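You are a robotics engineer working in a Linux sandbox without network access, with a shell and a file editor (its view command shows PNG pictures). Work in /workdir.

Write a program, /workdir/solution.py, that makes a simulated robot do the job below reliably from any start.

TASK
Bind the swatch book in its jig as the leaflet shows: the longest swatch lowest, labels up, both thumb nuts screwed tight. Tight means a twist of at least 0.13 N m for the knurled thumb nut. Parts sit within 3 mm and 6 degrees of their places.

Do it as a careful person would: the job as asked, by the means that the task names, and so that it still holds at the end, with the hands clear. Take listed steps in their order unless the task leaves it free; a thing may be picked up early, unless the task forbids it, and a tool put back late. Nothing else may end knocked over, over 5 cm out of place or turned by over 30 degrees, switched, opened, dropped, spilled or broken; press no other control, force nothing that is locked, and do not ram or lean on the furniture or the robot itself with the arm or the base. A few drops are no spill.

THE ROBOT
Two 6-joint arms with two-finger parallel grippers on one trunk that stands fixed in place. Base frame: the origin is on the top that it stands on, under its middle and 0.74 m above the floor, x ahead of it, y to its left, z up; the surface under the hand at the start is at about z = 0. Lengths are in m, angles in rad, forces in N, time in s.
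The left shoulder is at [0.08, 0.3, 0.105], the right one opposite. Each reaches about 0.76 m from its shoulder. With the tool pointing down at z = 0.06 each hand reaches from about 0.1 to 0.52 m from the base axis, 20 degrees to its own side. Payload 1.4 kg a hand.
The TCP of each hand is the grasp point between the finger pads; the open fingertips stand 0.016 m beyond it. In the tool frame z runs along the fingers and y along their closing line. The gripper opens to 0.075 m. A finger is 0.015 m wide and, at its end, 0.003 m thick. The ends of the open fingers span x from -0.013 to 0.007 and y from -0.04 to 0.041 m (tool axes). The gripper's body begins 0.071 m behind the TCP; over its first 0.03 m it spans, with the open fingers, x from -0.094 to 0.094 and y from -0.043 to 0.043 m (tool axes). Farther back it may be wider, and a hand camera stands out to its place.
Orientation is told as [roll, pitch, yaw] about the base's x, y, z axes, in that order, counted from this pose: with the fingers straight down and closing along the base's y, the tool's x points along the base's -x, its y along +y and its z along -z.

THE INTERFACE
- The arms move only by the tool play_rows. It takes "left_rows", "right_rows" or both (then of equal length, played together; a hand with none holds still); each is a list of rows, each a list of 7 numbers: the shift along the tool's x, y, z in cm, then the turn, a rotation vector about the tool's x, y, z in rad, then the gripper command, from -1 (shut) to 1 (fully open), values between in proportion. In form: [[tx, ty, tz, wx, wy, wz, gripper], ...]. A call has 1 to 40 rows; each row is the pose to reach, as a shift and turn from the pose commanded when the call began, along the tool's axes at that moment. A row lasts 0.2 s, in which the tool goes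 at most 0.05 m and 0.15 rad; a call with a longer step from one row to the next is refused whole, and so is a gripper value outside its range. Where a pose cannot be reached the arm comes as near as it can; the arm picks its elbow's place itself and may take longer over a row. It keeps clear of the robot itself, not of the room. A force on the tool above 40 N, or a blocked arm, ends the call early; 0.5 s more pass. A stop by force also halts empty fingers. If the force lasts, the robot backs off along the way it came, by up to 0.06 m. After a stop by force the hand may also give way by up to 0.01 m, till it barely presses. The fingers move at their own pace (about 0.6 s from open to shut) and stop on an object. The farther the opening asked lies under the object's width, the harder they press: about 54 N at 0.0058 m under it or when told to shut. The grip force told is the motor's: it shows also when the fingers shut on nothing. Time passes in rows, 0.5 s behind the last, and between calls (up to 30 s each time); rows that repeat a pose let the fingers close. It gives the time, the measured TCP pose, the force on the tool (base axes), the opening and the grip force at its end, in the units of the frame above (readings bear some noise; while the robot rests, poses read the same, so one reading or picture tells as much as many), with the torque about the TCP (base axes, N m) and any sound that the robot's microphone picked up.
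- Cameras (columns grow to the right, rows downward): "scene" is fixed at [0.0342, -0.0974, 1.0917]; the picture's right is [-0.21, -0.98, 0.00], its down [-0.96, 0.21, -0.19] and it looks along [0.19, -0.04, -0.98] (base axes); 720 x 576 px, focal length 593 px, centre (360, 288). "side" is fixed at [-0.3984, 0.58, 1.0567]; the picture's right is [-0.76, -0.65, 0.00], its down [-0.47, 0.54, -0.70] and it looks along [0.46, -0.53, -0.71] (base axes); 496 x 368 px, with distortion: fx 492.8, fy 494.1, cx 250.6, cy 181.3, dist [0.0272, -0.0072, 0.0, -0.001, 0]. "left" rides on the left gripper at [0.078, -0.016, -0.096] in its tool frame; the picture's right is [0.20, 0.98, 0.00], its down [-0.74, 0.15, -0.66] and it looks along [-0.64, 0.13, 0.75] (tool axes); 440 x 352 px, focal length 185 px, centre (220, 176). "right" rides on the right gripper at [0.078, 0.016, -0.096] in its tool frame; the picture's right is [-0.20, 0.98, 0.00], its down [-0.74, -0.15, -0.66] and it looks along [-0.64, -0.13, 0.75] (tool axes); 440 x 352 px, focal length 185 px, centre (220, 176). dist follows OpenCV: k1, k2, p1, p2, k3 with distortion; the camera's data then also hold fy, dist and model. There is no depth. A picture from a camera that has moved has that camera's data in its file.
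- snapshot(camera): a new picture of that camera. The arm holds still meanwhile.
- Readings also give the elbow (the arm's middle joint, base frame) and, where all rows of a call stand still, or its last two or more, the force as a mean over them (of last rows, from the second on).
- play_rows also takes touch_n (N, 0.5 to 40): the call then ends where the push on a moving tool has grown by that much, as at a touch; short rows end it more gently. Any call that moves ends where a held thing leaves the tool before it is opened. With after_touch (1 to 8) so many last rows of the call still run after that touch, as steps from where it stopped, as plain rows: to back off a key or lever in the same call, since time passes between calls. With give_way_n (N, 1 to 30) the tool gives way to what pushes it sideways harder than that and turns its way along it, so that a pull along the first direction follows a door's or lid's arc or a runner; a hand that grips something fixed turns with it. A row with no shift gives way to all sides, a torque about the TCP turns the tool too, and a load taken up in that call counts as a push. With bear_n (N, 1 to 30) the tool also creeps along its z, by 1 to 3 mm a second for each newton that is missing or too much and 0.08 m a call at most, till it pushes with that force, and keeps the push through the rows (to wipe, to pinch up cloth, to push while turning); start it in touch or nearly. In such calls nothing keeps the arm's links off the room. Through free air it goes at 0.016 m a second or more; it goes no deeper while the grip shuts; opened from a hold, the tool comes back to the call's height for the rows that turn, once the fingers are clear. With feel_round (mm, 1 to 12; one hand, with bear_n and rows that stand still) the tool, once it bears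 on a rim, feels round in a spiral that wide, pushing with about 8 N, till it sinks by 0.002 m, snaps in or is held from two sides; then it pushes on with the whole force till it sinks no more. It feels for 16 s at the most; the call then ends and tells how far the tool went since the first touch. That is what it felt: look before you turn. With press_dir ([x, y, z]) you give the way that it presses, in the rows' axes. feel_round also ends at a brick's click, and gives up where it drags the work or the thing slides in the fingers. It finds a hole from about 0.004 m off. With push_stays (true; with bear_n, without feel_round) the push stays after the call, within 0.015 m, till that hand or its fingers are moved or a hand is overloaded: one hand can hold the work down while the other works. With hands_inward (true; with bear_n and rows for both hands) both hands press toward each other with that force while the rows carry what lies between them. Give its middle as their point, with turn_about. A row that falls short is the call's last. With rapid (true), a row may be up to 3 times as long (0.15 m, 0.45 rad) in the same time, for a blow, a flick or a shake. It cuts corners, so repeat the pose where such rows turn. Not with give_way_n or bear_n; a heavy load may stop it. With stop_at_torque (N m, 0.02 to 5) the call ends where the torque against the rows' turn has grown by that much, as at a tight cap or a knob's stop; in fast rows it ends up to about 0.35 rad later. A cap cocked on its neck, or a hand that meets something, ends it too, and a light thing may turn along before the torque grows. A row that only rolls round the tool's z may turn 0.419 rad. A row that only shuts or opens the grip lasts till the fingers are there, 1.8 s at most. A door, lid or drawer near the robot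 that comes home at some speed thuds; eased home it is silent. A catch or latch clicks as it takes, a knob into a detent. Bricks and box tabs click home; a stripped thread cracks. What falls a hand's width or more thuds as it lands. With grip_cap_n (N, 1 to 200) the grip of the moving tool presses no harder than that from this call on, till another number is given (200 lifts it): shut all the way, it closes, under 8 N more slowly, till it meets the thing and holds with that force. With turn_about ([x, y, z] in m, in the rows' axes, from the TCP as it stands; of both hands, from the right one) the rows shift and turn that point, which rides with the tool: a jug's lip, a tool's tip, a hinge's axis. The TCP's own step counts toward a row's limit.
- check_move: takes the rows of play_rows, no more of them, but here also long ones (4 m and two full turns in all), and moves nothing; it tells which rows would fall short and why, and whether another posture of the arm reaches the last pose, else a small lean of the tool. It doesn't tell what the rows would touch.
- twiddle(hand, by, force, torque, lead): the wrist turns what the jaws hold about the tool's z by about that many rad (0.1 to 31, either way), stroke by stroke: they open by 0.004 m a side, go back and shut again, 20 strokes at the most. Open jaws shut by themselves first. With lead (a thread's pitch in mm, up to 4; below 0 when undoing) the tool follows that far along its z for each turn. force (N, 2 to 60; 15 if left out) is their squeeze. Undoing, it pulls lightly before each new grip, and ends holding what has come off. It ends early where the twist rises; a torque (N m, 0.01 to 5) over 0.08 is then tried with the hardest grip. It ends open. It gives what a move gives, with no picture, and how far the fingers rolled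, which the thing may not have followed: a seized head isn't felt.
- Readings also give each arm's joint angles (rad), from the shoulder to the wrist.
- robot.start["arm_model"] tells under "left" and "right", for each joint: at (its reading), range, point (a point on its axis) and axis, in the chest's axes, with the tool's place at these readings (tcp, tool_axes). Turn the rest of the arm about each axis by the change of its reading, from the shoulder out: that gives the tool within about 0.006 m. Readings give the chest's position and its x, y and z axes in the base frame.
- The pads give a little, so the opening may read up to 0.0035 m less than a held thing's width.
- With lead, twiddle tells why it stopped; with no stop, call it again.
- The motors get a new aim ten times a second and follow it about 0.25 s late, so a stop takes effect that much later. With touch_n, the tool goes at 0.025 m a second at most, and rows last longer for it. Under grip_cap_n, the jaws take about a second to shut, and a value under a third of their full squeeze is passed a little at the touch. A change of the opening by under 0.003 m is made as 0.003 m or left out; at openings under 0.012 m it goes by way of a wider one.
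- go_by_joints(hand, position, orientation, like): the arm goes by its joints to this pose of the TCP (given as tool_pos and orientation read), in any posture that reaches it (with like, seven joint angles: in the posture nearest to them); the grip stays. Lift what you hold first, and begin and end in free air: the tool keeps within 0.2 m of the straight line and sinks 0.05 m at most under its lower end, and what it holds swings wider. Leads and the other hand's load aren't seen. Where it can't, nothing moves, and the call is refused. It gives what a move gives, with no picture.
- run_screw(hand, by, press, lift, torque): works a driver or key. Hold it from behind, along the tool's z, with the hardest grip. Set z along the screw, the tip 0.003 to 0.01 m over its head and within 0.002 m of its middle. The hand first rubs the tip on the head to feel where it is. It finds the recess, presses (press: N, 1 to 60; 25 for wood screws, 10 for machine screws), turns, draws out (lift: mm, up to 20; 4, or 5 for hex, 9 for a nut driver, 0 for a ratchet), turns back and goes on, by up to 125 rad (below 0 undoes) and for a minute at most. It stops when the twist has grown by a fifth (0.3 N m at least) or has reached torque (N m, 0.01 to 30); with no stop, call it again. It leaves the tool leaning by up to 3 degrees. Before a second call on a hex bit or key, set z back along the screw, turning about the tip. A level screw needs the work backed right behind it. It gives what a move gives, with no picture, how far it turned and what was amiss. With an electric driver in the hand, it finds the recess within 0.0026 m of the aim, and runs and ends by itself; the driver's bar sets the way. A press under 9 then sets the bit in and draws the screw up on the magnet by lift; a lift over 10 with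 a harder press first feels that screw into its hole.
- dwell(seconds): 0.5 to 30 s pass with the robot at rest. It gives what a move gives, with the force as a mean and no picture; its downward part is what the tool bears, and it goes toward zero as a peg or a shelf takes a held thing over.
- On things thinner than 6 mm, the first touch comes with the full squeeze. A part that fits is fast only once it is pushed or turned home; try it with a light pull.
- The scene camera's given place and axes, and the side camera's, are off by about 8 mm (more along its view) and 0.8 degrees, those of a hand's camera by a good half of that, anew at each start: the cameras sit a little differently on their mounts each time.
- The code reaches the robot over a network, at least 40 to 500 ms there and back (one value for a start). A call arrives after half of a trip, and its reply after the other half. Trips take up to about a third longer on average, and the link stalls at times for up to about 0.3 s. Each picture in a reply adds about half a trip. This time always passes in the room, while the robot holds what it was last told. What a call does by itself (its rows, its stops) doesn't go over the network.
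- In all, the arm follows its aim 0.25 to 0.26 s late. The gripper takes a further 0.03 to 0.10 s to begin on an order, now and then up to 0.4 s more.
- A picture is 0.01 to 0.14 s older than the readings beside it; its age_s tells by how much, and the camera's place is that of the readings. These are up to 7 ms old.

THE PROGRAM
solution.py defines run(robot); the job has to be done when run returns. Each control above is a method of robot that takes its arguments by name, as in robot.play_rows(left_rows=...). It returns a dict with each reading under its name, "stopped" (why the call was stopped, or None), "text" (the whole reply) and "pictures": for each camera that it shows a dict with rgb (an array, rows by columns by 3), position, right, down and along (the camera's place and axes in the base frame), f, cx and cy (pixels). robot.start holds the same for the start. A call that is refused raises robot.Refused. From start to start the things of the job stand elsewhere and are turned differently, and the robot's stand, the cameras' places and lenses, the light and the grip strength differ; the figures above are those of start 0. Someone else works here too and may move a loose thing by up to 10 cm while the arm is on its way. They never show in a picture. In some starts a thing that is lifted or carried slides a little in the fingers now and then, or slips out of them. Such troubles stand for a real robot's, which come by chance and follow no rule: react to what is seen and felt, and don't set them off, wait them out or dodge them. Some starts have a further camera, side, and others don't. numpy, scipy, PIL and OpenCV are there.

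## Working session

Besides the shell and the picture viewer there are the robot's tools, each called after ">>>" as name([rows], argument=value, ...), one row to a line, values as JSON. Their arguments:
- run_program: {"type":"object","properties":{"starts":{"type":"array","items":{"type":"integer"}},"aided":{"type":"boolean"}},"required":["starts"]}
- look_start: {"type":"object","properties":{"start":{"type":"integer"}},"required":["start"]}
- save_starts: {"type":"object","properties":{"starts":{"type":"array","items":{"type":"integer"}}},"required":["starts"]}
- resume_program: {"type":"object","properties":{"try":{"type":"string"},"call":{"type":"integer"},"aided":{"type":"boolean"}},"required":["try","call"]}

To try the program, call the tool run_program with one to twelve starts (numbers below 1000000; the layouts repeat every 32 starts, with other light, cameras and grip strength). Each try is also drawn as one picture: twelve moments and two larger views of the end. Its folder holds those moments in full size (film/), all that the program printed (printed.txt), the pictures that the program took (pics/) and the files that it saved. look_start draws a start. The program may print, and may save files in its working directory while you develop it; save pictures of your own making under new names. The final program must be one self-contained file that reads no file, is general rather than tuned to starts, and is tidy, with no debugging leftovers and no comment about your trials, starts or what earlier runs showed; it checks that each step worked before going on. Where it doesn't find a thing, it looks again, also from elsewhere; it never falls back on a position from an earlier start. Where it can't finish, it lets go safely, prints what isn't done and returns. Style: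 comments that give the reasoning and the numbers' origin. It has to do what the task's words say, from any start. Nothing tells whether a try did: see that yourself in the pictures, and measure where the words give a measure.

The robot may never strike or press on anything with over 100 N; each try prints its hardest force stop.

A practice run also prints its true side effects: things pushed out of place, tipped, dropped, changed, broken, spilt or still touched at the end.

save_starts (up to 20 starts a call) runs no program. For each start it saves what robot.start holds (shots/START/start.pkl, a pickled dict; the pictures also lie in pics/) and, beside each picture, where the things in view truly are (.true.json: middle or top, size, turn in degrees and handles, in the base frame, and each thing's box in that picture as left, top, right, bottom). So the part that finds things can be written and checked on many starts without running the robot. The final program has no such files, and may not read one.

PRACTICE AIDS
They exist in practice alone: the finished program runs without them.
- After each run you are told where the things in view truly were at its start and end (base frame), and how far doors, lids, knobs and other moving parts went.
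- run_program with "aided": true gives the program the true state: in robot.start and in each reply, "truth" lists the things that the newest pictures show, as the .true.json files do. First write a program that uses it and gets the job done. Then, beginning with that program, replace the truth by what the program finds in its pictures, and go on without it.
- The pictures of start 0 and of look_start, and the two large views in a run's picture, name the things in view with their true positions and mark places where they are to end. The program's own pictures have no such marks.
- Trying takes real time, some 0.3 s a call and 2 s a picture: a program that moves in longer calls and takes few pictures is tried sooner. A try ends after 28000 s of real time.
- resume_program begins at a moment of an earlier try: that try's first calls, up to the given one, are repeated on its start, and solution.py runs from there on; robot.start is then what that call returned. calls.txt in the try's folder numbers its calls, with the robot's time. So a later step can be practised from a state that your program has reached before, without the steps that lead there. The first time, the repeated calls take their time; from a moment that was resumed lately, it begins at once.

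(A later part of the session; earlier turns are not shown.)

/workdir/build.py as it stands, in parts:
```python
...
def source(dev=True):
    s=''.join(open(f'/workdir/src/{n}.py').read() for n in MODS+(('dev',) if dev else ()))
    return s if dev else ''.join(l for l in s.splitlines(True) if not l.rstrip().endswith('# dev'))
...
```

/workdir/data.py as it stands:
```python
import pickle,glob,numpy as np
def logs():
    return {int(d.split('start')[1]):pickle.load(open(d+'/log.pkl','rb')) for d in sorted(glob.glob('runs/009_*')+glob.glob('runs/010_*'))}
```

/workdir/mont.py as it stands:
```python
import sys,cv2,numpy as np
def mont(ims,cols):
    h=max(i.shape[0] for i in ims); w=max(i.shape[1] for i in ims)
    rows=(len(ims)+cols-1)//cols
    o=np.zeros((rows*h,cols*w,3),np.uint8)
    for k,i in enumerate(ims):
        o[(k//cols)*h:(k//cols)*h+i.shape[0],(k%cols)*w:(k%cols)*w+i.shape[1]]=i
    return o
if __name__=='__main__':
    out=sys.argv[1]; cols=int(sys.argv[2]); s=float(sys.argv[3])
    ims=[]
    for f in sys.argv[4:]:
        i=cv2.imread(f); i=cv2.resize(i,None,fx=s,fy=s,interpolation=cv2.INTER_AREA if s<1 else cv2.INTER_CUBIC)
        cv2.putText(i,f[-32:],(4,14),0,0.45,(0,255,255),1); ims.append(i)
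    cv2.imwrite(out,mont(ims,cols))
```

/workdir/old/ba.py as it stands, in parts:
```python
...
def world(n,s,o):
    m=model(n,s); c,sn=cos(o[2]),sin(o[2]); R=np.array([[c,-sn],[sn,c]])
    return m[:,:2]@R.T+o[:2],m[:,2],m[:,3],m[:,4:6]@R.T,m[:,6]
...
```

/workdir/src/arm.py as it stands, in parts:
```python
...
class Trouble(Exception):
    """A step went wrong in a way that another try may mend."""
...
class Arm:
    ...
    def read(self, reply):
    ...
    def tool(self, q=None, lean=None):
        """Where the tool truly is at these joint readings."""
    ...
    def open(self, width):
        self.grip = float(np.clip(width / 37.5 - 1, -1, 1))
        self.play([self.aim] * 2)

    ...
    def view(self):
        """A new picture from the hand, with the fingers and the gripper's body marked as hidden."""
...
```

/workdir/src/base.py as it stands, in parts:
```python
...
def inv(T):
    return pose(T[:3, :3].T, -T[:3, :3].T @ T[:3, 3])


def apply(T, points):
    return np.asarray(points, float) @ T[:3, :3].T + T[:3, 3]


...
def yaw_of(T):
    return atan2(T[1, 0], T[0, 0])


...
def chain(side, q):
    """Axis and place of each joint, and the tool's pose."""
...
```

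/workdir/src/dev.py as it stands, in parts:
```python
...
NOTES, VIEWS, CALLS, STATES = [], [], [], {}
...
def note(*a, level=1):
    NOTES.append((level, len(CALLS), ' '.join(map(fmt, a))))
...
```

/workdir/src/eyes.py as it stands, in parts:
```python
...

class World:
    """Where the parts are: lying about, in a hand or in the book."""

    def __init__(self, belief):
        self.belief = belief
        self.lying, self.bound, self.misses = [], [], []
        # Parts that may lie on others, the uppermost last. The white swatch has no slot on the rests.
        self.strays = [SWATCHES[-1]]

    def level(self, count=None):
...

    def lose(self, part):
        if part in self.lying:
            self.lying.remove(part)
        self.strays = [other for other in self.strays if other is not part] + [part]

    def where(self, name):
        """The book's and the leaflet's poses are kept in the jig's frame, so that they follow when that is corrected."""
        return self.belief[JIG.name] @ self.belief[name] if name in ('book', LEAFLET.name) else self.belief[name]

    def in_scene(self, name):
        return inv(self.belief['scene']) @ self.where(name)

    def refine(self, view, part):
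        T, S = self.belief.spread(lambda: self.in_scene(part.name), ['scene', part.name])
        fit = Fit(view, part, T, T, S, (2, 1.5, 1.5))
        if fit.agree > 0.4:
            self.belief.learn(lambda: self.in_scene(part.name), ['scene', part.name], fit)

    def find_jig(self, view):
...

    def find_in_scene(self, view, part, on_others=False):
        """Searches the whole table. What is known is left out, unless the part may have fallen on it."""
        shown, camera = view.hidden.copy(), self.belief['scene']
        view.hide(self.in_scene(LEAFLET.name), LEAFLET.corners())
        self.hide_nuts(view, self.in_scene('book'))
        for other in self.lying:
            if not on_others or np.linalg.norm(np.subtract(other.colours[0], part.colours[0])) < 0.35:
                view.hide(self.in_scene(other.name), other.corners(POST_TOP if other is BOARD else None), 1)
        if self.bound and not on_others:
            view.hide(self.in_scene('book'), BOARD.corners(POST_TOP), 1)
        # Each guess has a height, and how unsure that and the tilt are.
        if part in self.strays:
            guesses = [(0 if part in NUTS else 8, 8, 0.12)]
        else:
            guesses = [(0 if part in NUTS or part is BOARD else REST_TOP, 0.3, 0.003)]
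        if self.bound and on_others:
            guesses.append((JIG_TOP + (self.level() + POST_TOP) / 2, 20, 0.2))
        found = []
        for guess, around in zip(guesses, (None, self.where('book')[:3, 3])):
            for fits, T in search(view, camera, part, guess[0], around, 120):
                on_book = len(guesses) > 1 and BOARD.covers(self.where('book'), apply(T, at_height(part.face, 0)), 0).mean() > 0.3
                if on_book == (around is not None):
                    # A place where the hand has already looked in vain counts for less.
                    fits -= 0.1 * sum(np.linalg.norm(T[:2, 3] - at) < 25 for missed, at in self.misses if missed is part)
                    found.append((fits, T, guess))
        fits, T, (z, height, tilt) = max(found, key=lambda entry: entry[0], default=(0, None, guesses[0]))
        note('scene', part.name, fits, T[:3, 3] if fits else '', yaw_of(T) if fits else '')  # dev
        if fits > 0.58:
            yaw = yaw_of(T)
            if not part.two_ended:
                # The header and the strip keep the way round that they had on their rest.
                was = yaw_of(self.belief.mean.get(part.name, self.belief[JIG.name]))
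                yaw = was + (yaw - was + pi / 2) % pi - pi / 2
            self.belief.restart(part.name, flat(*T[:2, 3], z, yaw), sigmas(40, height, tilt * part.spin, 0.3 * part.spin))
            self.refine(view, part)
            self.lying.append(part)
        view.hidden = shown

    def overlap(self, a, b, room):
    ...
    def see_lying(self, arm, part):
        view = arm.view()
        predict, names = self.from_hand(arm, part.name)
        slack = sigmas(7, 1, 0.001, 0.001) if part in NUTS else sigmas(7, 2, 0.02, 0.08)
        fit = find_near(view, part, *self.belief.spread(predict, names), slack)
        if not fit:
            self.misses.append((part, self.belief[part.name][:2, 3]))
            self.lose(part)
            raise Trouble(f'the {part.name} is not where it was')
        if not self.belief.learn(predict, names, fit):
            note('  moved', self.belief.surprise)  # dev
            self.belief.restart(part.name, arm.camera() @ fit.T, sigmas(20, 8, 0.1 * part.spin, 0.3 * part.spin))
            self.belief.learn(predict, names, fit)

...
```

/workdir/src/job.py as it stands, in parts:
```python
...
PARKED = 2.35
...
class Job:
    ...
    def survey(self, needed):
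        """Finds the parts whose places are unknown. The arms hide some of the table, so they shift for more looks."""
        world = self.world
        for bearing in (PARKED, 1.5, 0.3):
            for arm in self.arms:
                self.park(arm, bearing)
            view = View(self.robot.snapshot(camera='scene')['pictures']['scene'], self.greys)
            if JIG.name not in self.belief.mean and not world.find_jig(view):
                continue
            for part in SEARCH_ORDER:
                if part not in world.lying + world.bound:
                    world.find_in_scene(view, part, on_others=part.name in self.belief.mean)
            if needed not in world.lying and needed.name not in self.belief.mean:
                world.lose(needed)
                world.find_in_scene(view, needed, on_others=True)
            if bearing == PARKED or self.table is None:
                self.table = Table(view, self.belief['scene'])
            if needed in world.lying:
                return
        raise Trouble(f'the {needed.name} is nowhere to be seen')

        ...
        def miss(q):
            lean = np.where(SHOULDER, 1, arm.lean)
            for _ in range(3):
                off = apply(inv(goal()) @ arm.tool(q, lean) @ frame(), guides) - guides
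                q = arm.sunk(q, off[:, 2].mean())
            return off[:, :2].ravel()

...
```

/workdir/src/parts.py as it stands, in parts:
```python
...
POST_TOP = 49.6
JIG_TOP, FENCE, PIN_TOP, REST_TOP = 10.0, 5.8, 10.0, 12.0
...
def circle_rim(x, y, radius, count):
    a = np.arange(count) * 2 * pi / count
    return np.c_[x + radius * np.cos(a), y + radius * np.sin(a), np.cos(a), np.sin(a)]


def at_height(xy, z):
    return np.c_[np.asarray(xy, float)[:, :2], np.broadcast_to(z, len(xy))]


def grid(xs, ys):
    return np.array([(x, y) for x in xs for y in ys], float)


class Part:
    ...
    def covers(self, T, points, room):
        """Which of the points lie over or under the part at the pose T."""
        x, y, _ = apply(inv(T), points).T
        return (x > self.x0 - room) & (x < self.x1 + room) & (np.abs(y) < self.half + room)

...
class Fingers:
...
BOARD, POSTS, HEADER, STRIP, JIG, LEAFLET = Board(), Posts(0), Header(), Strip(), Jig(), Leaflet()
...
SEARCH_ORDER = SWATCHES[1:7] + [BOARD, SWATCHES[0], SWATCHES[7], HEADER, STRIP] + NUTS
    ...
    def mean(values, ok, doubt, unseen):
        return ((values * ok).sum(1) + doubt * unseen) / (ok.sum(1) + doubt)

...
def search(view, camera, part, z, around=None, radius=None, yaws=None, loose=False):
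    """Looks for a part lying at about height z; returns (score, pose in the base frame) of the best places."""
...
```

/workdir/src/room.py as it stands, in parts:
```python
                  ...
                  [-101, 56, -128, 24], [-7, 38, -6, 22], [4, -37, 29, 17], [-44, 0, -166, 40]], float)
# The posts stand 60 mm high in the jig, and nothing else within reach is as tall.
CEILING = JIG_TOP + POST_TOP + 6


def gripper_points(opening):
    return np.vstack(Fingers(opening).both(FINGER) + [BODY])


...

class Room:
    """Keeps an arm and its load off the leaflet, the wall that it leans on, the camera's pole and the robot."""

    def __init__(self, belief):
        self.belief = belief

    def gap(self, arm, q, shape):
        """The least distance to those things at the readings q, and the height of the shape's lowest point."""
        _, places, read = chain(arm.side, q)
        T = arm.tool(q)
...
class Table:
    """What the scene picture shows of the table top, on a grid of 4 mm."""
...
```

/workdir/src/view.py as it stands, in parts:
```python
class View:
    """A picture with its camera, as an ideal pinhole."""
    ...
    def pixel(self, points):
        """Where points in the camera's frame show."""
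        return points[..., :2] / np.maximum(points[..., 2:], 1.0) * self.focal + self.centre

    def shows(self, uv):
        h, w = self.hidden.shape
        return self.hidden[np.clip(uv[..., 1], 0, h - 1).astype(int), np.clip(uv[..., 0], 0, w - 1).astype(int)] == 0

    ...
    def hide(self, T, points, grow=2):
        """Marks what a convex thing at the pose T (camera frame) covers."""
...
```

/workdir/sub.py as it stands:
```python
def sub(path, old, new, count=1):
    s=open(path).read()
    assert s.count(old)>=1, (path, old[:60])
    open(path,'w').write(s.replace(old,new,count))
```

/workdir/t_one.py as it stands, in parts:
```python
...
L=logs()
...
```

```bash
cd /workdir; sed -n 300,600p src/job.py; cat src/dev.py build.py t_strip.py t_one.py vw.py
```

```text
        if not self.world.see_held(arm, view):
            raise Trouble(f'the {arm.held.name} is not to be seen in the fingers')
        return view

    def let_go(self, arm):
        """Eases the arm first, so that it does not spring when the part is free."""
        part, arm.held = arm.held, None
        self.fallen = part
        self.world.lose(part)
        arm.go(arm.q, 1.0, True)
        arm.open(opening_for(part))

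    def lay_down(self, arm, spot):
        part = arm.held
        self.travel(arm, self.reach(arm, spot @ inv(self.belief['held'])))
        self.world.see_held(arm, arm.view())
        held = self.belief['held']
        q = self.reach(arm, spot @ inv(held))
        gap = 6 + min(2.5 * arm.doubt(q), 15)
        arm.go(arm.sunk(q, -gap), 0.6)
        for depth in np.arange(4 - gap, gap + 8, 4):
            if self.sink(arm, spot, held, depth) > 3.5:
                break
        T = arm.tool() @ held
        note('  laid', T[:3, 3], 'depth', depth)  # dev
        self.let_go(arm)
        self.belief.restart(part.name, pose(spot[:3, :3], (*T[:2, 3], spot[2, 3])), sigmas(5, 0.5, 0.005 * part.spin, 0.05 * part.spin))
        self.world.lying.append(part)
        self.fallen = None
        if spot[2, 3] == 0:
            self.world.strays.remove(part)

    # ------------------------------------------------------------------------------------------ onto the posts
    def look_at_book(self, arm, T):
        """A held part hides the posts. So the empty hand measures them from the pose in which it will bring the part."""
        arm.go(arm.sunk(self.reach(arm, self.book() @ T), -8), 0.6)
        self.rehearsed = arm, T
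        return arm.view()

    def look_from_above(self, arm, T):
        self.travel(arm, self.reach(arm, self.book() @ T))
        arm.open(75)
        return arm.view()

    def rehearse(self, arm, T):
        if self.rehearsed[0] is not arm or np.abs(difference(T, self.rehearsed[1]) / sigmas(8, 8, 0.05, 0.1)).max() > 1:
            self.world.see_book(arm, self.look_from_above(arm, T))
            self.world.see_book(arm, self.look_at_book(arm, T))

    def over_book(self, arm, place, gap):
        def look():
            self.world.see_book(arm, self.look_at_held(arm))

        self.approach(arm, lambda: self.book() @ place, lambda: self.belief['held'], arm.held.guides, (gap,), look, 0.35)

    def in_book(self, arm):
        """The held part's pose in the book's frame."""
        return inv(self.book()) @ arm.tool() @ self.belief['held']

    def enter(self, arm, place):
        """Gets the held part over the posts' tips, or the board into the jig. Where it lands on top, it tries beside."""
        def depth():
            return place[2, 3] - apply(self.in_book(arm), arm.held.guides)[:, 2].max()

        gap = 8 if arm.held is BOARD else 6.5
        self.travel(arm, self.reach(arm, self.book() @ place @ inv(self.belief['held'])))
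        for x, y in PECKS:
            self.over_book(arm, flat(x, y, 0) @ place, gap)
            # Pressed on the tips, pads and joints give so that a part reads up to 2.5 mm too deep.
            for push in (7, 10):
                self.sink(arm, self.book() @ place, self.belief['held'], push)
                if depth() > 4.2:
                    break
            note('  enter', x, y, 'depth', depth(), 'at', difference(self.in_book(arm), place) * [1, 1, 1, 100, 100, 100], 'F', arm.reply[arm.name + '_ft_force'])  # dev
            self.look_at_held(arm)
            if depth() > 4:
                return
            note('MISS', arm.held.name, x, y, depth(), level=0)  # dev
            self.sink(arm, self.book() @ place, self.belief['held'], -gap)
        raise Trouble(f'the {arm.held.name} does not go in')

    def put_in(self, arm, place):
        part = arm.held
        self.enter(arm, place)
        # The fingertips reach below the part, so it drops the last 2 or 3 mm.
        held = self.belief['held']
        end = self.world.level() + max(-apply(inv(held), FINGER)[:, 2].min(), 0) + 1
        self.straight(arm, self.book() @ flat(0, 0, end) @ inv(held), 0.4)
        note('PUT', part.name, difference(self.in_book(arm), flat(0, 0, end)) * [1, 1, 1, 100, 100, 100], level=0)  # dev
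        self.let_go(arm)
        self.straight(arm, raised(arm.tool(), 12), 0.5)
        if not self.accept(arm, self.look_at_book(arm, place @ inv(held)), part):
            raise Trouble(f'the {part.name} is not to be seen in its place')

    def accept(self, arm, view, part):
        """Counts the part as bound if the hand sees it in its place."""
        if self.world.see_in_place(arm, view, part, POST_TOP - LEAD_IN if part in NUTS else self.world.level()) is None:
            return False
        self.world.bound.append(part)
        self.fallen = None
        # Each part that goes on may shift the board within the jig's play.
        self.belief.restart('book', BOOK_IN_JIG, sigmas(0.6, 0.1, 0.0005, 0.004))
        self.world.see_book(arm, view)
        return True

    # ------------------------------------------------------------------------------------------ the nuts
    def swing(self, arm, nut, T, back=False, pitch=0.0):
        """Readings that take the tool from T round the nut's post to the end of its stroke, or back to its start."""
        first, last = self.sweep(arm, nut)
        axis, middle = self.book() @ flat(*self.world.post(nut), 0), (first + last) / 2
        angle = (first if back else last) - middle - wrap(turn_of(inv(axis) @ T) - middle)
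        return np.array([self.reach(arm, axis @ flat(0, 0, pitch * turn / (2 * pi), turn) @ inv(axis) @ T)
                         for turn in np.linspace(0, angle, int(abs(angle) / 0.1) + 4)])

    def stroke(self, arm, nut):
        """Turns the gripped nut through one stroke, bearing on it by 4 mm; tells the mean twist at three halts.

        The tool lies 44 mm beside the wrist's axis, so all six joints take part."""
        path, twists = self.swing(arm, nut, raised(arm.tool(), -4), pitch=PITCH), []
        for rows in np.array_split(np.arange(len(path) - 1), 3):
            arm.follow(path[rows[0]:rows[-1] + 2])
            twists.append(arm.reply[arm.name + '_wrist_torque'][2])
        note('  stroke', twists, arm.opening, arm.reply[arm.name + '_grasp_force'], (inv(self.book() @ flat(*self.world.post(nut), 0)) @ arm.tool() @ inv(UPRIGHT))[:3, 3])  # dev
        return np.mean(twists)

    def start_nut(self, arm, place):
        """Sets the nut on its post. Its bore is too shallow to feel, but after one stroke it has sunk by 2.7 mm."""
        nut = arm.held
        self.travel(arm, self.reach(arm, self.book() @ place @ inv(self.belief['held'])))
        for x, y in PECKS:
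            self.over_book(arm, flat(x, y, 0) @ place, 6.5)
            self.sink(arm, self.book() @ place, self.belief['held'], 5)
            note('  set', difference(self.in_book(arm), place) * [1, 1, 1, 100, 100, 100])  # dev
            arm.shut(LIGHT_GRIP)
            self.free_twist = self.stroke(arm, nut)
            self.world.see_book(arm, self.look_at_held(arm))
            off = self.in_book(arm)[:3, 3] - place[:3, 3]
            note('PUT' if off[2] < -1.3 else 'MISS', nut.name, x, y, off, level=0)  # dev
            if off[2] < -1.3 and hypot(*off[:2]) < 3:
                self.let_go(arm)
                self.world.bound.append(nut)
                self.fallen = None
                return
            # Turned back first, it comes off even if the thread has taken after all.
            arm.follow(self.swing(arm, nut, arm.tool(), True, PITCH))
            arm.shut(CARRY_GRIP)
            self.sink(arm, self.book() @ place, self.belief['held'], -6.5)
        raise Trouble(f'the {nut.name} does not go on its post')

    def tighten(self, nut):
        """Runs the nut down stroke by stroke, and turns on till the fingers slip on it at the twist that is wanted."""
        world, level = self.world, self.world.level()
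        arm = max(self.arms, key=lambda arm: -np.diff(self.sweep(arm, nut))[0] - 1.5 * bool(arm.parked))

        def grip_pose(end):
            # The pads are taller than the nut's whole travel, so one height serves all the way down.
            return self.book() @ flat(*world.post(nut), level + 0.5, self.sweep(arm, nut)[end]) @ UPRIGHT

        if np.abs(difference(arm.tool(), grip_pose(1)) / sigmas(8, 10, 0.2, 0.4)).max() > 1:
            world.see_book(arm, self.look_from_above(arm, inv(self.book()) @ grip_pose(1)))
            arm.open(opening_for(nut) + 3)
            self.straight(arm, grip_pose(1), 0.5)
        height, firm = (POST_TOP - LEAD_IN + level) / 2, 0
        for turned in np.arange(0, 90, max(-np.diff(self.sweep(arm, nut))[0], 0.5)):
            arm.follow(self.swing(arm, nut, grip_pose(1), back=True))
            view = arm.view()
            height = world.see_in_place(arm, view, nut, np.clip(height, level, POST_TOP - LEAD_IN))
            if height is None:
                world.bound.remove(nut)
                self.fallen = nut
                raise Trouble(f'the {nut.name} is not on its post')
            world.see_book(arm, view)
            for _ in range(3):
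                if np.abs(difference(arm.tool(), grip_pose(0))[:3]).max() > 1.5:
                    arm.go(self.reach(arm, grip_pose(0)), 0.6)
            # The camera tells the nut's height to about 1.5 mm.
            down = height < level + 1.5
            arm.shut(min(FIRM_GRIP + 3 * max(firm - 6, 0), 54) if down else LIGHT_GRIP if turned < 45 else CARRY_GRIP)
            firm += down * -np.diff(self.sweep(arm, nut))[0] / 4
            twist = self.stroke(arm, nut) - self.free_twist if holds(arm, nut) else 0
            note('TURN', nut.name, 'height', height - level, 'twist', twist, level=0)  # dev
            arm.go(arm.q, 1.0, True)
            arm.open(opening_for(nut) + 3)
            # The reading scatters by 0.04 N m.
            if down and twist > TIGHT + 0.04:
                self.tight.append(nut)
                return
        raise Trouble(f'the {nut.name} does not get tight')

    # ------------------------------------------------------------------------------------------ the steps
    def advance(self, wanted):
        """One pick and place towards binding a part: it goes into the book or nearer, or something goes aside."""
        world, self.sweeps = self.world, {}
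        if wanted in world.bound:
            return self.tighten(wanted)
        if wanted is self.fallen and self.rehearsed[0]:
            # What has left the hand over the book may have come to its place all the same.
            self.fallen, (arm, T) = None, self.rehearsed
            if self.accept(arm, self.look_from_above(arm, T), wanted):
                return None
        if wanted not in world.lying:
            self.survey(wanted)
        part = world.lies_on(wanted) or world.lies_on(JIG) or wanted
        options = self.pickings(part)
        if options and options[0][4]:
            part = options[0][4]
            options = self.pickings(part)
        if not options:
            world.lose(part)
            raise Trouble(f'the {part.name} is out of reach')
        _, arm, G, direct, _ = options[0]
        if part is not wanted or not direct:
            return self.put_aside(part, options)
        note('PICK', part.name, arm.name, 'cost', options[0][0], 'G', G[0, 3], np.degrees(asin(-G[0, 2])), 'flip', G[0, 0] > 0, level=0)  # dev
        place = self.binding(arm, part, G)[1]
        if part in NUTS:
            # Looks from both ends of the stroke teach the wrist's errors, which would make the hand wobble.
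            self.rehearse(arm, flat(*place[:3, 3], self.sweep(arm, part)[1]) @ UPRIGHT)
            self.sweeps = {}
            place = flat(*place[:3, 3], self.sweep(arm, part)[0] - turn_of(G))
        self.rehearse(arm, place @ G)
        self.pick(arm, part, G)
        return (self.start_nut if part in NUTS else self.put_in)(arm, place)

    def put_aside(self, part, options):
        self.survey(part)
        for _, arm, G, _, _ in options[:8]:
            if (spot := self.free_spot(arm, part, G)) is not None:
                note('PICK', part.name, arm.name, 'cost', options[0][0], 'G', G[0, 3], np.degrees(asin(-G[0, 2])), 'flip', G[0, 0] > 0, 'spot', np.r_[spot[:2, 3], yaw_of(spot)], level=0)  # dev
                self.pick(arm, part, G)
                self.lay_down(arm, spot)
                self.failed.clear()
                return
        raise Trouble(f'there is no room to lay down the {part.name}')

    def empty_hands(self):
        """After a trouble, a part that is still held and not yet on the posts goes back to where it came from."""
        for arm in self.arms:
            with suppress(Trouble):
                if arm.held:
                    arm.shut(CARRY_GRIP)
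                    x, y, z = self.in_book(arm)[:3, 3] - [*(self.world.post(arm.held) if arm.held in NUTS else (0, 0)), 0]
                    if holds(arm, arm.held) and (hypot(x, y) > 5 or z > (FENCE if arm.held is BOARD else POST_TOP)):
                        self.lay_down(arm, self.origin)
            with suppress(Trouble):
                if arm.held:
                    self.let_go(arm)
                elif arm.grip < -0.9:
                    arm.open(arm.opening + 15)

    def prepare(self):
        for arm in self.arms:
            arm.anchor()
        for arm in self.arms:
            self.park(arm)
            arm.find_fingers()

    def done(self, part):
        return part in (self.tight if part in NUTS else self.world.bound)

    def work(self):
        """Does the steps in the leaflet's order; returns the last trouble if one can't be done."""
        for part in [BOARD] + STACK + NUTS:
            if not self.done(part): checkpoint(self, part)  # dev
            troubles = []
            for _ in range(14):
                if self.done(part) or len(troubles) == 8:
                    break
                try:
                    self.advance(part)
                except Trouble as trouble:
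                    note('TROUBLE', trouble, level=0)  # dev
                    troubles.append(trouble)
                    self.empty_hands()
                    checkpoint(self, f't{len(CALLS)}')  # dev
            if not self.done(part):
                return troubles[-1] if troubles else f'the {part.name} cannot be brought to the book'
            self.failed.clear()
        return None


def run(robot):
    job = Job(robot)
    with suppress(Trouble):
        job.prepare()
    trouble = job.work()
    for arm in job.arms:
        with suppress(Trouble):
            job.park(arm)
    if trouble:
        left = ', '.join(part.name for part in [BOARD] + STACK + NUTS if not job.done(part))
        print(f'Not finished, because {trouble}. Still to be bound or tightened: {left}.')
    else:
        print('The book is bound, and both thumb nuts are tight.')


# dev hooks
import pickle, time, traceback, zlib
NOTES, VIEWS, CALLS, STATES = [], [], [], {}
def fmt(x):
    if isinstance(x, (np.ndarray, list, tuple)): return '[' + ' '.join(fmt(v) for v in np.ravel(x)) + ']'
    if isinstance(x, (float, np.floating)): return f'{x:.2f}' if abs(x) < 2 else f'{x:.1f}'
    return str(x)
def note(*a, level=1):
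    NOTES.append((level, len(CALLS), ' '.join(map(fmt, a))))
def keep_view(view):
    VIEWS.append((len(CALLS), view.trace))
ALL = [BOARD] + STACK + NUTS
def pack(x, job):
    if isinstance(x, Part): return ('#part', ALL.index(x))
    if isinstance(x, Table): return ('#table', x.__dict__)
    if isinstance(x, Arm): return ('#arm', job.arms.index(x))
    if isinstance(x, (list, tuple)): return type(x)(pack(v, job) for v in x)
    if isinstance(x, dict): return {k: pack(v, job) for k, v in x.items() if k not in ('robot', 'belief', 'room', 'world', 'arms', 'pictures', 'truth', 'sweeps')}
    return x
def unpack(x, job):
    if isinstance(x, tuple) and len(x) == 2 and isinstance(x[0], str) and x[0] == '#table':
        t = Table.__new__(Table); t.__dict__.update(x[1]); return t
    if isinstance(x, tuple) and len(x) == 2 and isinstance(x[0], str) and x[0][0] == '#': return (ALL if x[0] == '#part' else job.arms)[x[1]]
    if isinstance(x, (list, tuple)): return type(x)(unpack(v, job) for v in x)
    if isinstance(x, dict): return {k: unpack(v, job) for k, v in x.items()}
    return x
BASE = [0]
def checkpoint(job, part):
    STATES[ALL.index(part) if isinstance(part, Part) else part] = (BASE[0] + len(CALLS), zlib.compress(pickle.dumps([pack(o.__dict__, job) for o in (job, job.belief, job.world, *job.arms)])))
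def restore(robot, blob):
    state = pickle.loads(zlib.decompress(blob)); robot.start = state[3]['reply']; job = Job(robot)
    for o, d in zip((job, job.belief, job.world, *job.arms), state): o.__dict__.update(unpack(d, job))
    return job
class Recorder:
    def __init__(s, robot): s.r = robot; s.start = robot.start; s.Refused = robot.Refused
    def __getattr__(s, name):
        def call(**kw):
            try: reply = getattr(s.r, name)(**kw)
            except s.r.Refused as e:
                CALLS.append((name, kw, {'refused': str(e)})); raise
            CALLS.append((name, kw, {k: ({c: {a: b for a, b in p.items() if a != 'rgb'} for c, p in v.items()} if k == 'pictures' else v) for k, v in reply.items()}))
            return reply
        return call
real_run = run
def run(robot):
    try: real_run(Recorder(robot))
    except Exception:
        note('CRASH', traceback.format_exc()[-700:], level=0)
    finally:
        start = {k: v for k, v in robot.start.items() if k != 'pictures'}
        pickle.dump(dict(start=start, calls=CALLS, states=STATES, notes=NOTES, views=[(n, [(t[0].__class__.__name__,) + t[1:] for t in tr]) for n, tr in VIEWS]), open('log.pkl', 'wb'))
        open('notes.txt', 'w').write('\n'.join(f'{l} {n} {t}' for l, n, t in NOTES) + '\n')
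        print('calls', len(CALLS), 'troubles', sum(t.startswith('TROUBLE') for _, _, t in NOTES), [t[-150:] for _, _, t in NOTES if t.startswith('CRASH')])
import sys
MODS=('base','view','parts','belief','arm','room','eyes','job')
def source(dev=True):
    s=''.join(open(f'/workdir/src/{n}.py').read() for n in MODS+(('dev',) if dev else ()))
    return s if dev else ''.join(l for l in s.splitlines(True) if not l.rstrip().endswith('# dev'))
if __name__=='__main__':
    s=source('final' not in sys.argv)
    if 'resume' in sys.argv:
        import pickle,zlib,base64
        k=sys.argv.index('resume'); key=sys.argv[k+2]
        call,blob=pickle.load(open(f'runs/{sys.argv[k+1]}/log.pkl','rb'))['states'][int(key) if key.isdigit() else key]
        s+=f"import zlib, base64\nBLOB = base64.b64decode({base64.b64encode(blob)!r})\nBASE[0] = {call}\ndef real_run(robot):\n    job = restore(robot, BLOB); print(job.work()); [job.park(a) for a in job.arms]\n"
        print('resume at call',call)
    for extra in sys.argv[1:]:
        if extra.endswith('.py'): s+=open(extra).read()
    compile(s,'solution.py','exec'); open('/workdir/solution.py','w').write(s); print(len(s.splitlines()),'lines')
from t_one import *
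from mont import mont
ims=[]
for s in L:
    e=L[s]['log'][0]; J=Job(R(e['read'])); w=J.world; v=View(e['pic'],[]); w.find_jig(v)
    for p in SEARCH_ORDER[:10]: w.find_in_scene(v,p)
    v.hide(w.in_scene(LEAFLET.name), LEAFLET.corners())
    for o in w.lying: v.hide(w.in_scene(o.name), o.corners(POST_TOP if o is BOARD else None), 1)
    f=search(v,J.belief['scene'],STRIP,12); H=J.belief.mean.get(HEADER.name)
    print(s,[(round(a,2),T[:2,3].round().tolist(),round(float(np.linalg.norm(T[:2,3]-H[:2,3])))if H is not None else -1) for a,T in f[:4]],flush=True)
    if s in (46,48,62):
        im=v.rgb[...,::-1].astype(np.uint8).copy()
        for k,(a,T) in enumerate(f[:3]): cv2.polylines(im,[v.pixel(apply(inv(J.belief['scene'])@T,at_height(STRIP.rim,4))).astype(np.int32)],True,(0,0,255) if k==0 else (0,255,0),1)
        for y in (-300,300): cv2.polylines(im,[v.pixel(apply(inv(J.belief['scene'])@flat(60,y,0),at_height(box_rim(-45,45,105,4),3))).astype(np.int32)],True,(255,0,255),1)
        ims.append(im[60:520])
cv2.imwrite('v/a.png',mont(ims,2))
from data import *
import sys,time,build,os
exec(build.source())
np.set_printoptions(precision=2,suppress=True,linewidth=200)
L=logs()
class R:
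    Refused=Exception
    def __init__(s,start): s.start=start
def setup(s):
    e=L[s]['log'][0]; J=Job(R(e['read'])); w=J.world; v=View(e['pic'],[])
    w.find_jig(v)
    for p in SEARCH_ORDER: w.find_in_scene(v,p)
    J.table=Table(v,J.belief['scene']); return J,v
if __name__=='__main__':
    J,v=setup(46); T=J.belief[STRIP.name]; print(T[:3,3],yaw_of(T), (J.world.where('leaflet'))[:3,3],yaw_of(J.world.where('leaflet')))
    arm=J.arms[1]
    for G,c in grasps(STRIP):
        q=arm.solve(T@G,1); print(np.degrees(asin(-G[0,2])).round(),G[0,0]>0,q,round(margin(q),2), q is not None and J.room.gap(arm,q,gripper_points(33))[0].round())
    cv2.imwrite('v/a.png',v.rgb[...,::-1])
"""vw.py run call... : hand pictures with the fitted edge points"""
import pickle,sys,cv2,glob,numpy as np
from mont import mont
d=glob.glob(f'runs/{sys.argv[1]}*')[0] if '_' in sys.argv[1] else None
L=pickle.load(open(d+'/log.pkl','rb')); ims=[]
args=[a for a in sys.argv[2:] if a.isdigit()]; z=float(next((a[1:] for a in sys.argv[2:] if a[0]=='z'),1.5)); crop=next((eval(a[1:]) for a in sys.argv[2:] if a[0]=='c'),(0,440,0,290)); cols=int(next((a[1:] for a in sys.argv[2:] if a[0]=='n'),3))
import os
fs=sorted((f for f in glob.glob(d+'/pics/*.png') if not os.path.basename(f).startswith('000')),key=lambda f:int(os.path.basename(f).split('_')[0])); PIC=dict(zip([i+1 for i,c in enumerate(L['calls']) if c[0]=='snapshot'][::-1],fs[::-1]))
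for c in map(int,args):
    f=PIC[c]; im=cv2.imread(f)
    if 'scene' in f: im=cv2.resize(im,(440,352),interpolation=cv2.INTER_AREA)
    im=cv2.resize(im,None,fx=z,fy=z,interpolation=cv2.INTER_CUBIC); last={}
    for n,tr in L['views']:
        if n==c and 'raw' not in sys.argv:
            for t in tr:
                if t[0] not in last or t[2].mean()>=last[t[0]][2].mean(): last[t[0]]=t
    for t in last.values():
        for p,o in zip(t[1],t[2]): cv2.circle(im,(int((p[0]+.5)*z),int((p[1]+.5)*z)),1,(0,255,0) if o else (255,0,255),-1)
    im=im[int(crop[2]*z):int(crop[3]*z),int(crop[0]*z):int(crop[1]*z)].copy(); cv2.putText(im,str(c),(3,14),0,.5,(0,0,255),2); ims.append(im)
cv2.imwrite('v/a.png',mont(ims,min(cols,len(ims))))
```

```bash
cd /workdir; python - <<'E'
from t_one import *
from mont import mont
ims=[]
for s in (46,48,33,58):
    e=L[s]['log'][0]; v=View(e['pic'],[]); ims.append(v.rgb[...,::-1].astype(np.uint8))
cv2.imwrite('v/a.png',mont(ims,2)); print(list(L))
E
```

```text
[32, 33, 34, 35, 36, 37, 42, 43, 46, 47, 48, 50, 55, 58, 59, 62]
```

View /workdir/v/a.png

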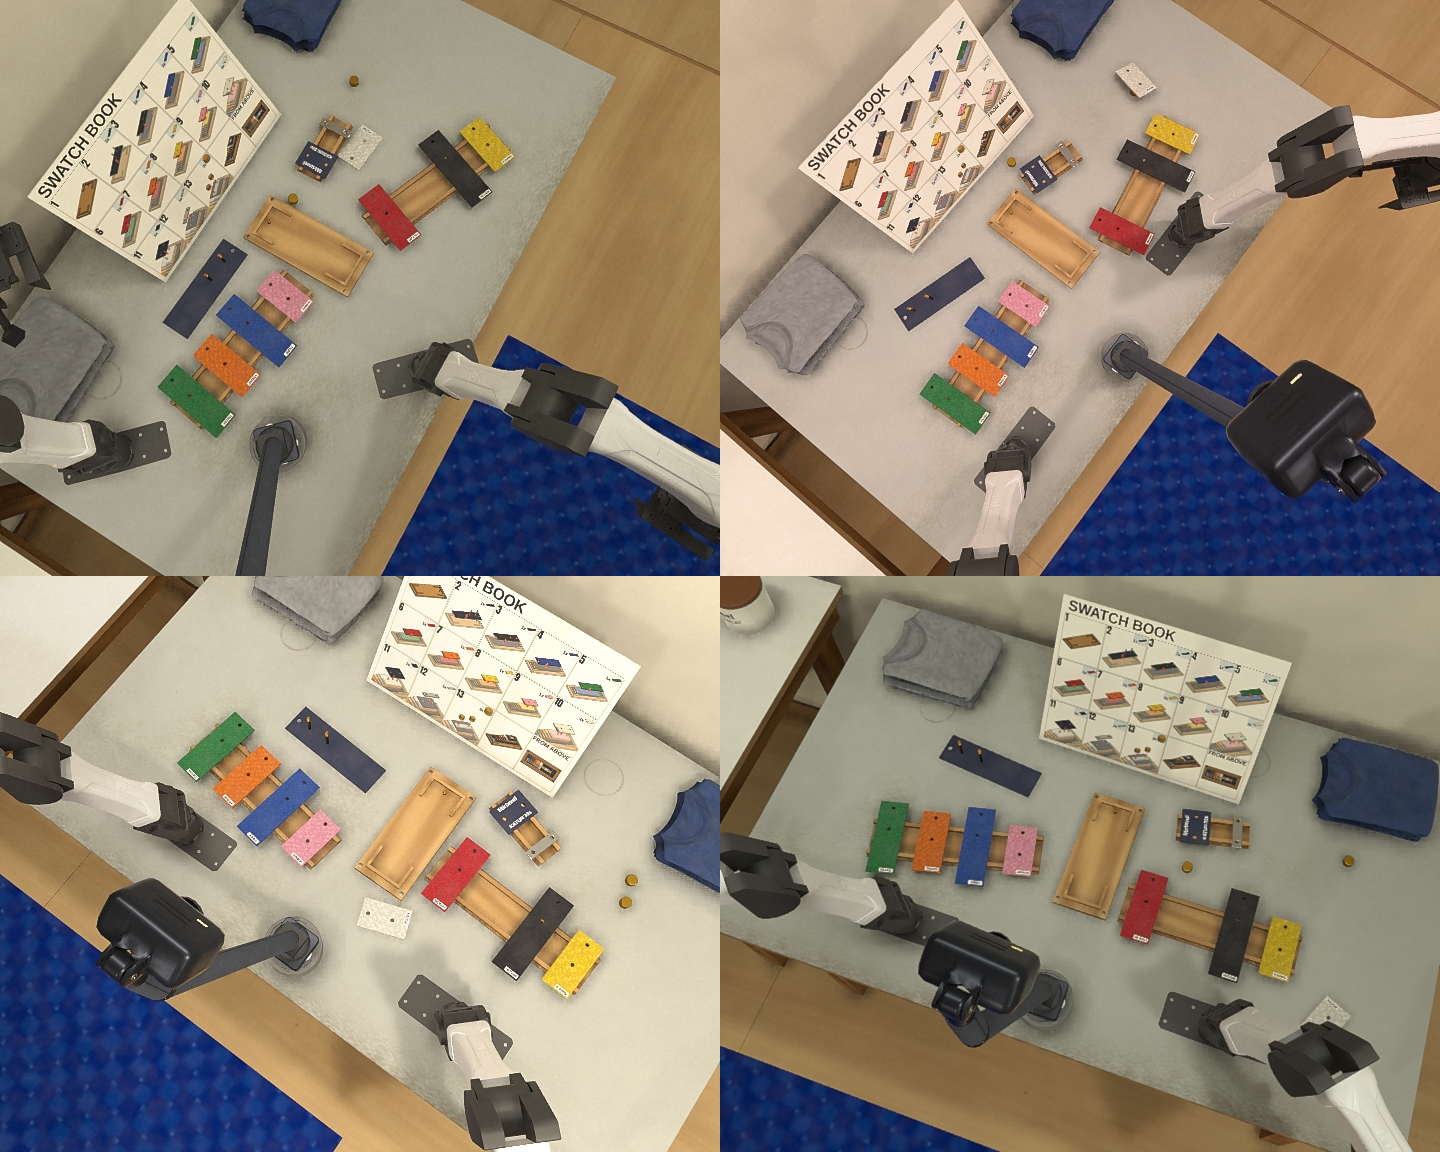

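```bash
cd /workdir; python - <<'E'
from sub import sub
sub('src/room.py','''# The posts stand 60 mm high in the jig, and nothing else within reach is as tall.
CEILING = JIG_TOP + POST_TOP + 6
''','')
sub('src/room.py','''class Room:
''','''def robot_hulls(arms):
    """The robot as convex bodies: the pole's foot, and each arm's foot plate, links and gripper."""
    ball = 34 * np.vstack([np.eye(3), -np.eye(3), np.mgrid[-1:2:2, -1:2:2, -1:2:2].reshape(3, -1).T / 3 ** 0.5])
    hulls = [np.vstack([at_height(circle_rim(0, 0, 55, 12), 0), ball + [0, 0, 120]])]
    for arm in arms:
        places = chain(arm.side, arm.q)[1]
        joints = [places[0] * [1, 1, 0], *places[1:5]]
        hulls += [at_height(grid((-42, 42), (-104, 104)), 0) + joints[0], apply(arm.tool(), gripper_points(arm.opening))]
        hulls += [np.vstack([a + ball, b + ball]) for a, b in zip(joints, joints[1:])]
    return hulls


class Room:
''')
sub('src/eyes.py','''    def find_in_scene(self, view, part, on_others=False):
        """Searches the whole table. What is known is left out, unless the part may have fallen on it."""
        shown, camera = view.hidden.copy(), self.belief['scene']
''','''    def find_in_scene(self, view, part, on_others, least_shown):
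        """Searches the whole table. What is known is left out, unless the part may have fallen on it."""
        shown, camera = view.hidden.copy(), self.belief['scene']
        # Bright metal looks like many things, so the strip is first sought on the rest that it shares with the header.
        beside_header = part is STRIP and not on_others
        if beside_header and self.rest is None:
            return
''')
sub('src/eyes.py','''        for guess, around in zip(guesses, (None, self.where('book')[:3, 3])):
            for fits, T in search(view, camera, part, guess[0], around, 120):
                on_book = len(guesses) > 1 and BOARD.covers(self.where('book'), apply(T, at_height(part.face, 0)), 0).mean() > 0.3
                if on_book == (around is not None):
                    # A place where the hand has already looked in vain counts for less.
                    fits -= 0.1 * sum(np.linalg.norm(T[:2, 3] - at) < 25 for missed, at in self.misses if missed is part)
                    found.append((fits, T, guess))
        fits, T, (z, height, tilt) = max(found, key=lambda entry: entry[0], default=(0, None, guesses[0]))
        note('scene', part.name, fits, T[:3, 3] if fits else '', yaw_of(T) if fits else '')  # dev
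        if fits > 0.58:
            yaw = yaw_of(T)
''','''        for guess, around in zip(guesses, (self.rest if beside_header else None, self.where('book')[:3, 3])):
            for fits, T in search(view, camera, part, guess[0], around, 110):
                on_book = len(guesses) > 1 and BOARD.covers(self.where('book'), apply(T, at_height(part.face, 0)), 0).mean() > 0.3
                if on_book == (guess is not guesses[0]):
                    # A place where the hand has already looked in vain counts for less.
                    fits -= 0.1 * any_near(T, [at for missed, at in self.misses if missed is part])
                    found.append((fits, T, guess))
        fits, T, (z, height, tilt) = max(found, key=lambda entry: entry[0], default=(0, np.eye(4), guesses[0]))
        view.hidden = shown
        in_sight = view.shows(view.pixel(apply(inv(camera) @ T, at_height(part.rim, 0)))).mean()
        note('scene', part.name, fits, T[:3, 3], yaw_of(T), 'in sight', in_sight)  # dev
        if fits > 0.58 and in_sight >= least_shown:
            if part.name not in self.belief.mean:
                # Should the part get lost, what merely looks like it now must not be taken for it then.
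                places = [T[:2, 3]]
                for other, U, _ in found:
                    places += [U[:2, 3]] * (other > 0.55 and not any_near(U, places))
                self.misses += [(part, at) for at in places[1:]]
                self.rest = T[:2, 3] if part is HEADER else self.rest
            yaw = yaw_of(T)
''')
sub('src/eyes.py','''            self.refine(view, part)
            self.lying.append(part)
        view.hidden = shown
''','''            self.refine(view, part)
            self.lying.append(part)
''')
sub('src/eyes.py','''class World:
''','''def any_near(T, places):
    """How many of the places lie within 25 mm of T."""
    return sum(np.linalg.norm(T[:2, 3] - at) < 25 for at in places)


class World:
''')
s=open('src/eyes.py').read().replace('any_near','count_near'); open('src/eyes.py','w').write(s)
sub('src/eyes.py','''        self.lying, self.bound, self.misses = [], [], []
''','''        self.lying, self.bound, self.misses, self.rest = [], [], [], None
''')
sub('src/eyes.py','''    def lose(self, part):
''','''    def miss(self, part):
        self.misses.append((part, self.belief[part.name][:2, 3]))
        self.lose(part)

    def lose(self, part):
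''')
sub('src/eyes.py','''            self.misses.append((part, self.belief[part.name][:2, 3]))
            self.lose(part)
            raise''','''            self.miss(part)
            raise''')
sub('src/job.py','''            world.lose(part)
            raise Trouble(f'the {part.name} is out of reach')''','''            world.miss(part)
            raise Trouble(f'the {part.name} is out of reach')''')
sub('src/job.py','''        for bearing in (PARKED, 1.5, 0.3):''','''        for bearing, least_shown in ((PARKED, 0.85), (1.5, 0.7), (0.3, 0.0)):''')
sub('src/job.py','''            for part in SEARCH_ORDER:
                if part not in world.lying + world.bound:
                    world.find_in_scene(view, part, on_others=part.name in self.belief.mean)
            if needed not in world.lying and needed.name not in self.belief.mean:
                world.lose(needed)
                world.find_in_scene(view, needed, on_others=True)
''','''            for hull in robot_hulls(self.arms):
                view.hide(inv(self.belief['scene']), hull)
            for part in SEARCH_ORDER:
                if part not in world.lying + world.bound:
                    world.find_in_scene(view, part, part.name in self.belief.mean, least_shown)
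            if needed not in world.lying and needed.name not in self.belief.mean and bearing != PARKED:
                world.lose(needed)
                world.find_in_scene(view, needed, True, least_shown)
''')
E
cat > t_one.py <<'E'
from data import *
import sys,time,build,os
exec(build.source())
np.set_printoptions(precision=2,suppress=True,linewidth=200)
L=logs()
class R:
    Refused=Exception
    def __init__(s,start): s.start=start
def setup(s):
    e=L[s]['log'][0]; J=Job(R(e['read'])); w=J.world; v=View(e['pic'],[])
    w.find_jig(v)
    for hull in robot_hulls(J.arms): v.hide(inv(J.belief['scene']), hull)
    for p in SEARCH_ORDER: w.find_in_scene(v,p,False,0.85)
    J.table=Table(v,J.belief['scene']); return J,v
if __name__=='__main__':
    from mont import mont
    ims=[]
    for s in L:
        NOTES.clear(); J,v=setup(s); w=J.world
        print(s,'missing',[p.name for p in SEARCH_ORDER if p not in w.lying],'look-alikes',[p.name[:6] for p,_ in w.misses],[t[6:] for _,_,t in NOTES if t.startswith(('scene bind','scene white'))],flush=True)
        im=v.rgb[...,::-1].astype(np.uint8).copy(); im[v.hidden>0,2]=255
        for p in w.lying: cv2.polylines(im,[v.pixel(apply(w.in_scene(p.name),at_height(p.rim,p.thick))).astype(np.int32)],True,(0,255,0),1)
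        cv2.putText(im,str(s),(3,24),0,.9,(0,0,255),2); ims.append(im)
    cv2.imwrite('v/a.png',mont([ims[list(L).index(s)] for s in (46,48,58,62,55,50)],3))
E
time python t_one.py
```

```text
Traceback (most recent call last):
  File "/workdir/t_one.py", line 19, in <module>
    NOTES.clear(); J,v=setup(s); w=J.world
                       ~~~~~^^^
  File "/workdir/t_one.py", line 13, in setup
    for p in SEARCH_ORDER: w.find_in_scene(v,p,False,0.85)
                           ~~~~~~~~~~~~~~~^^^^^^^^^^^^^^^^
  File "<string>", line 1150, in find_in_scene
TypeError: can't multiply sequence by non-int of type 'numpy.bool'

real	0m4.096s
user	0m6.438s
sys	0m0.443s
```

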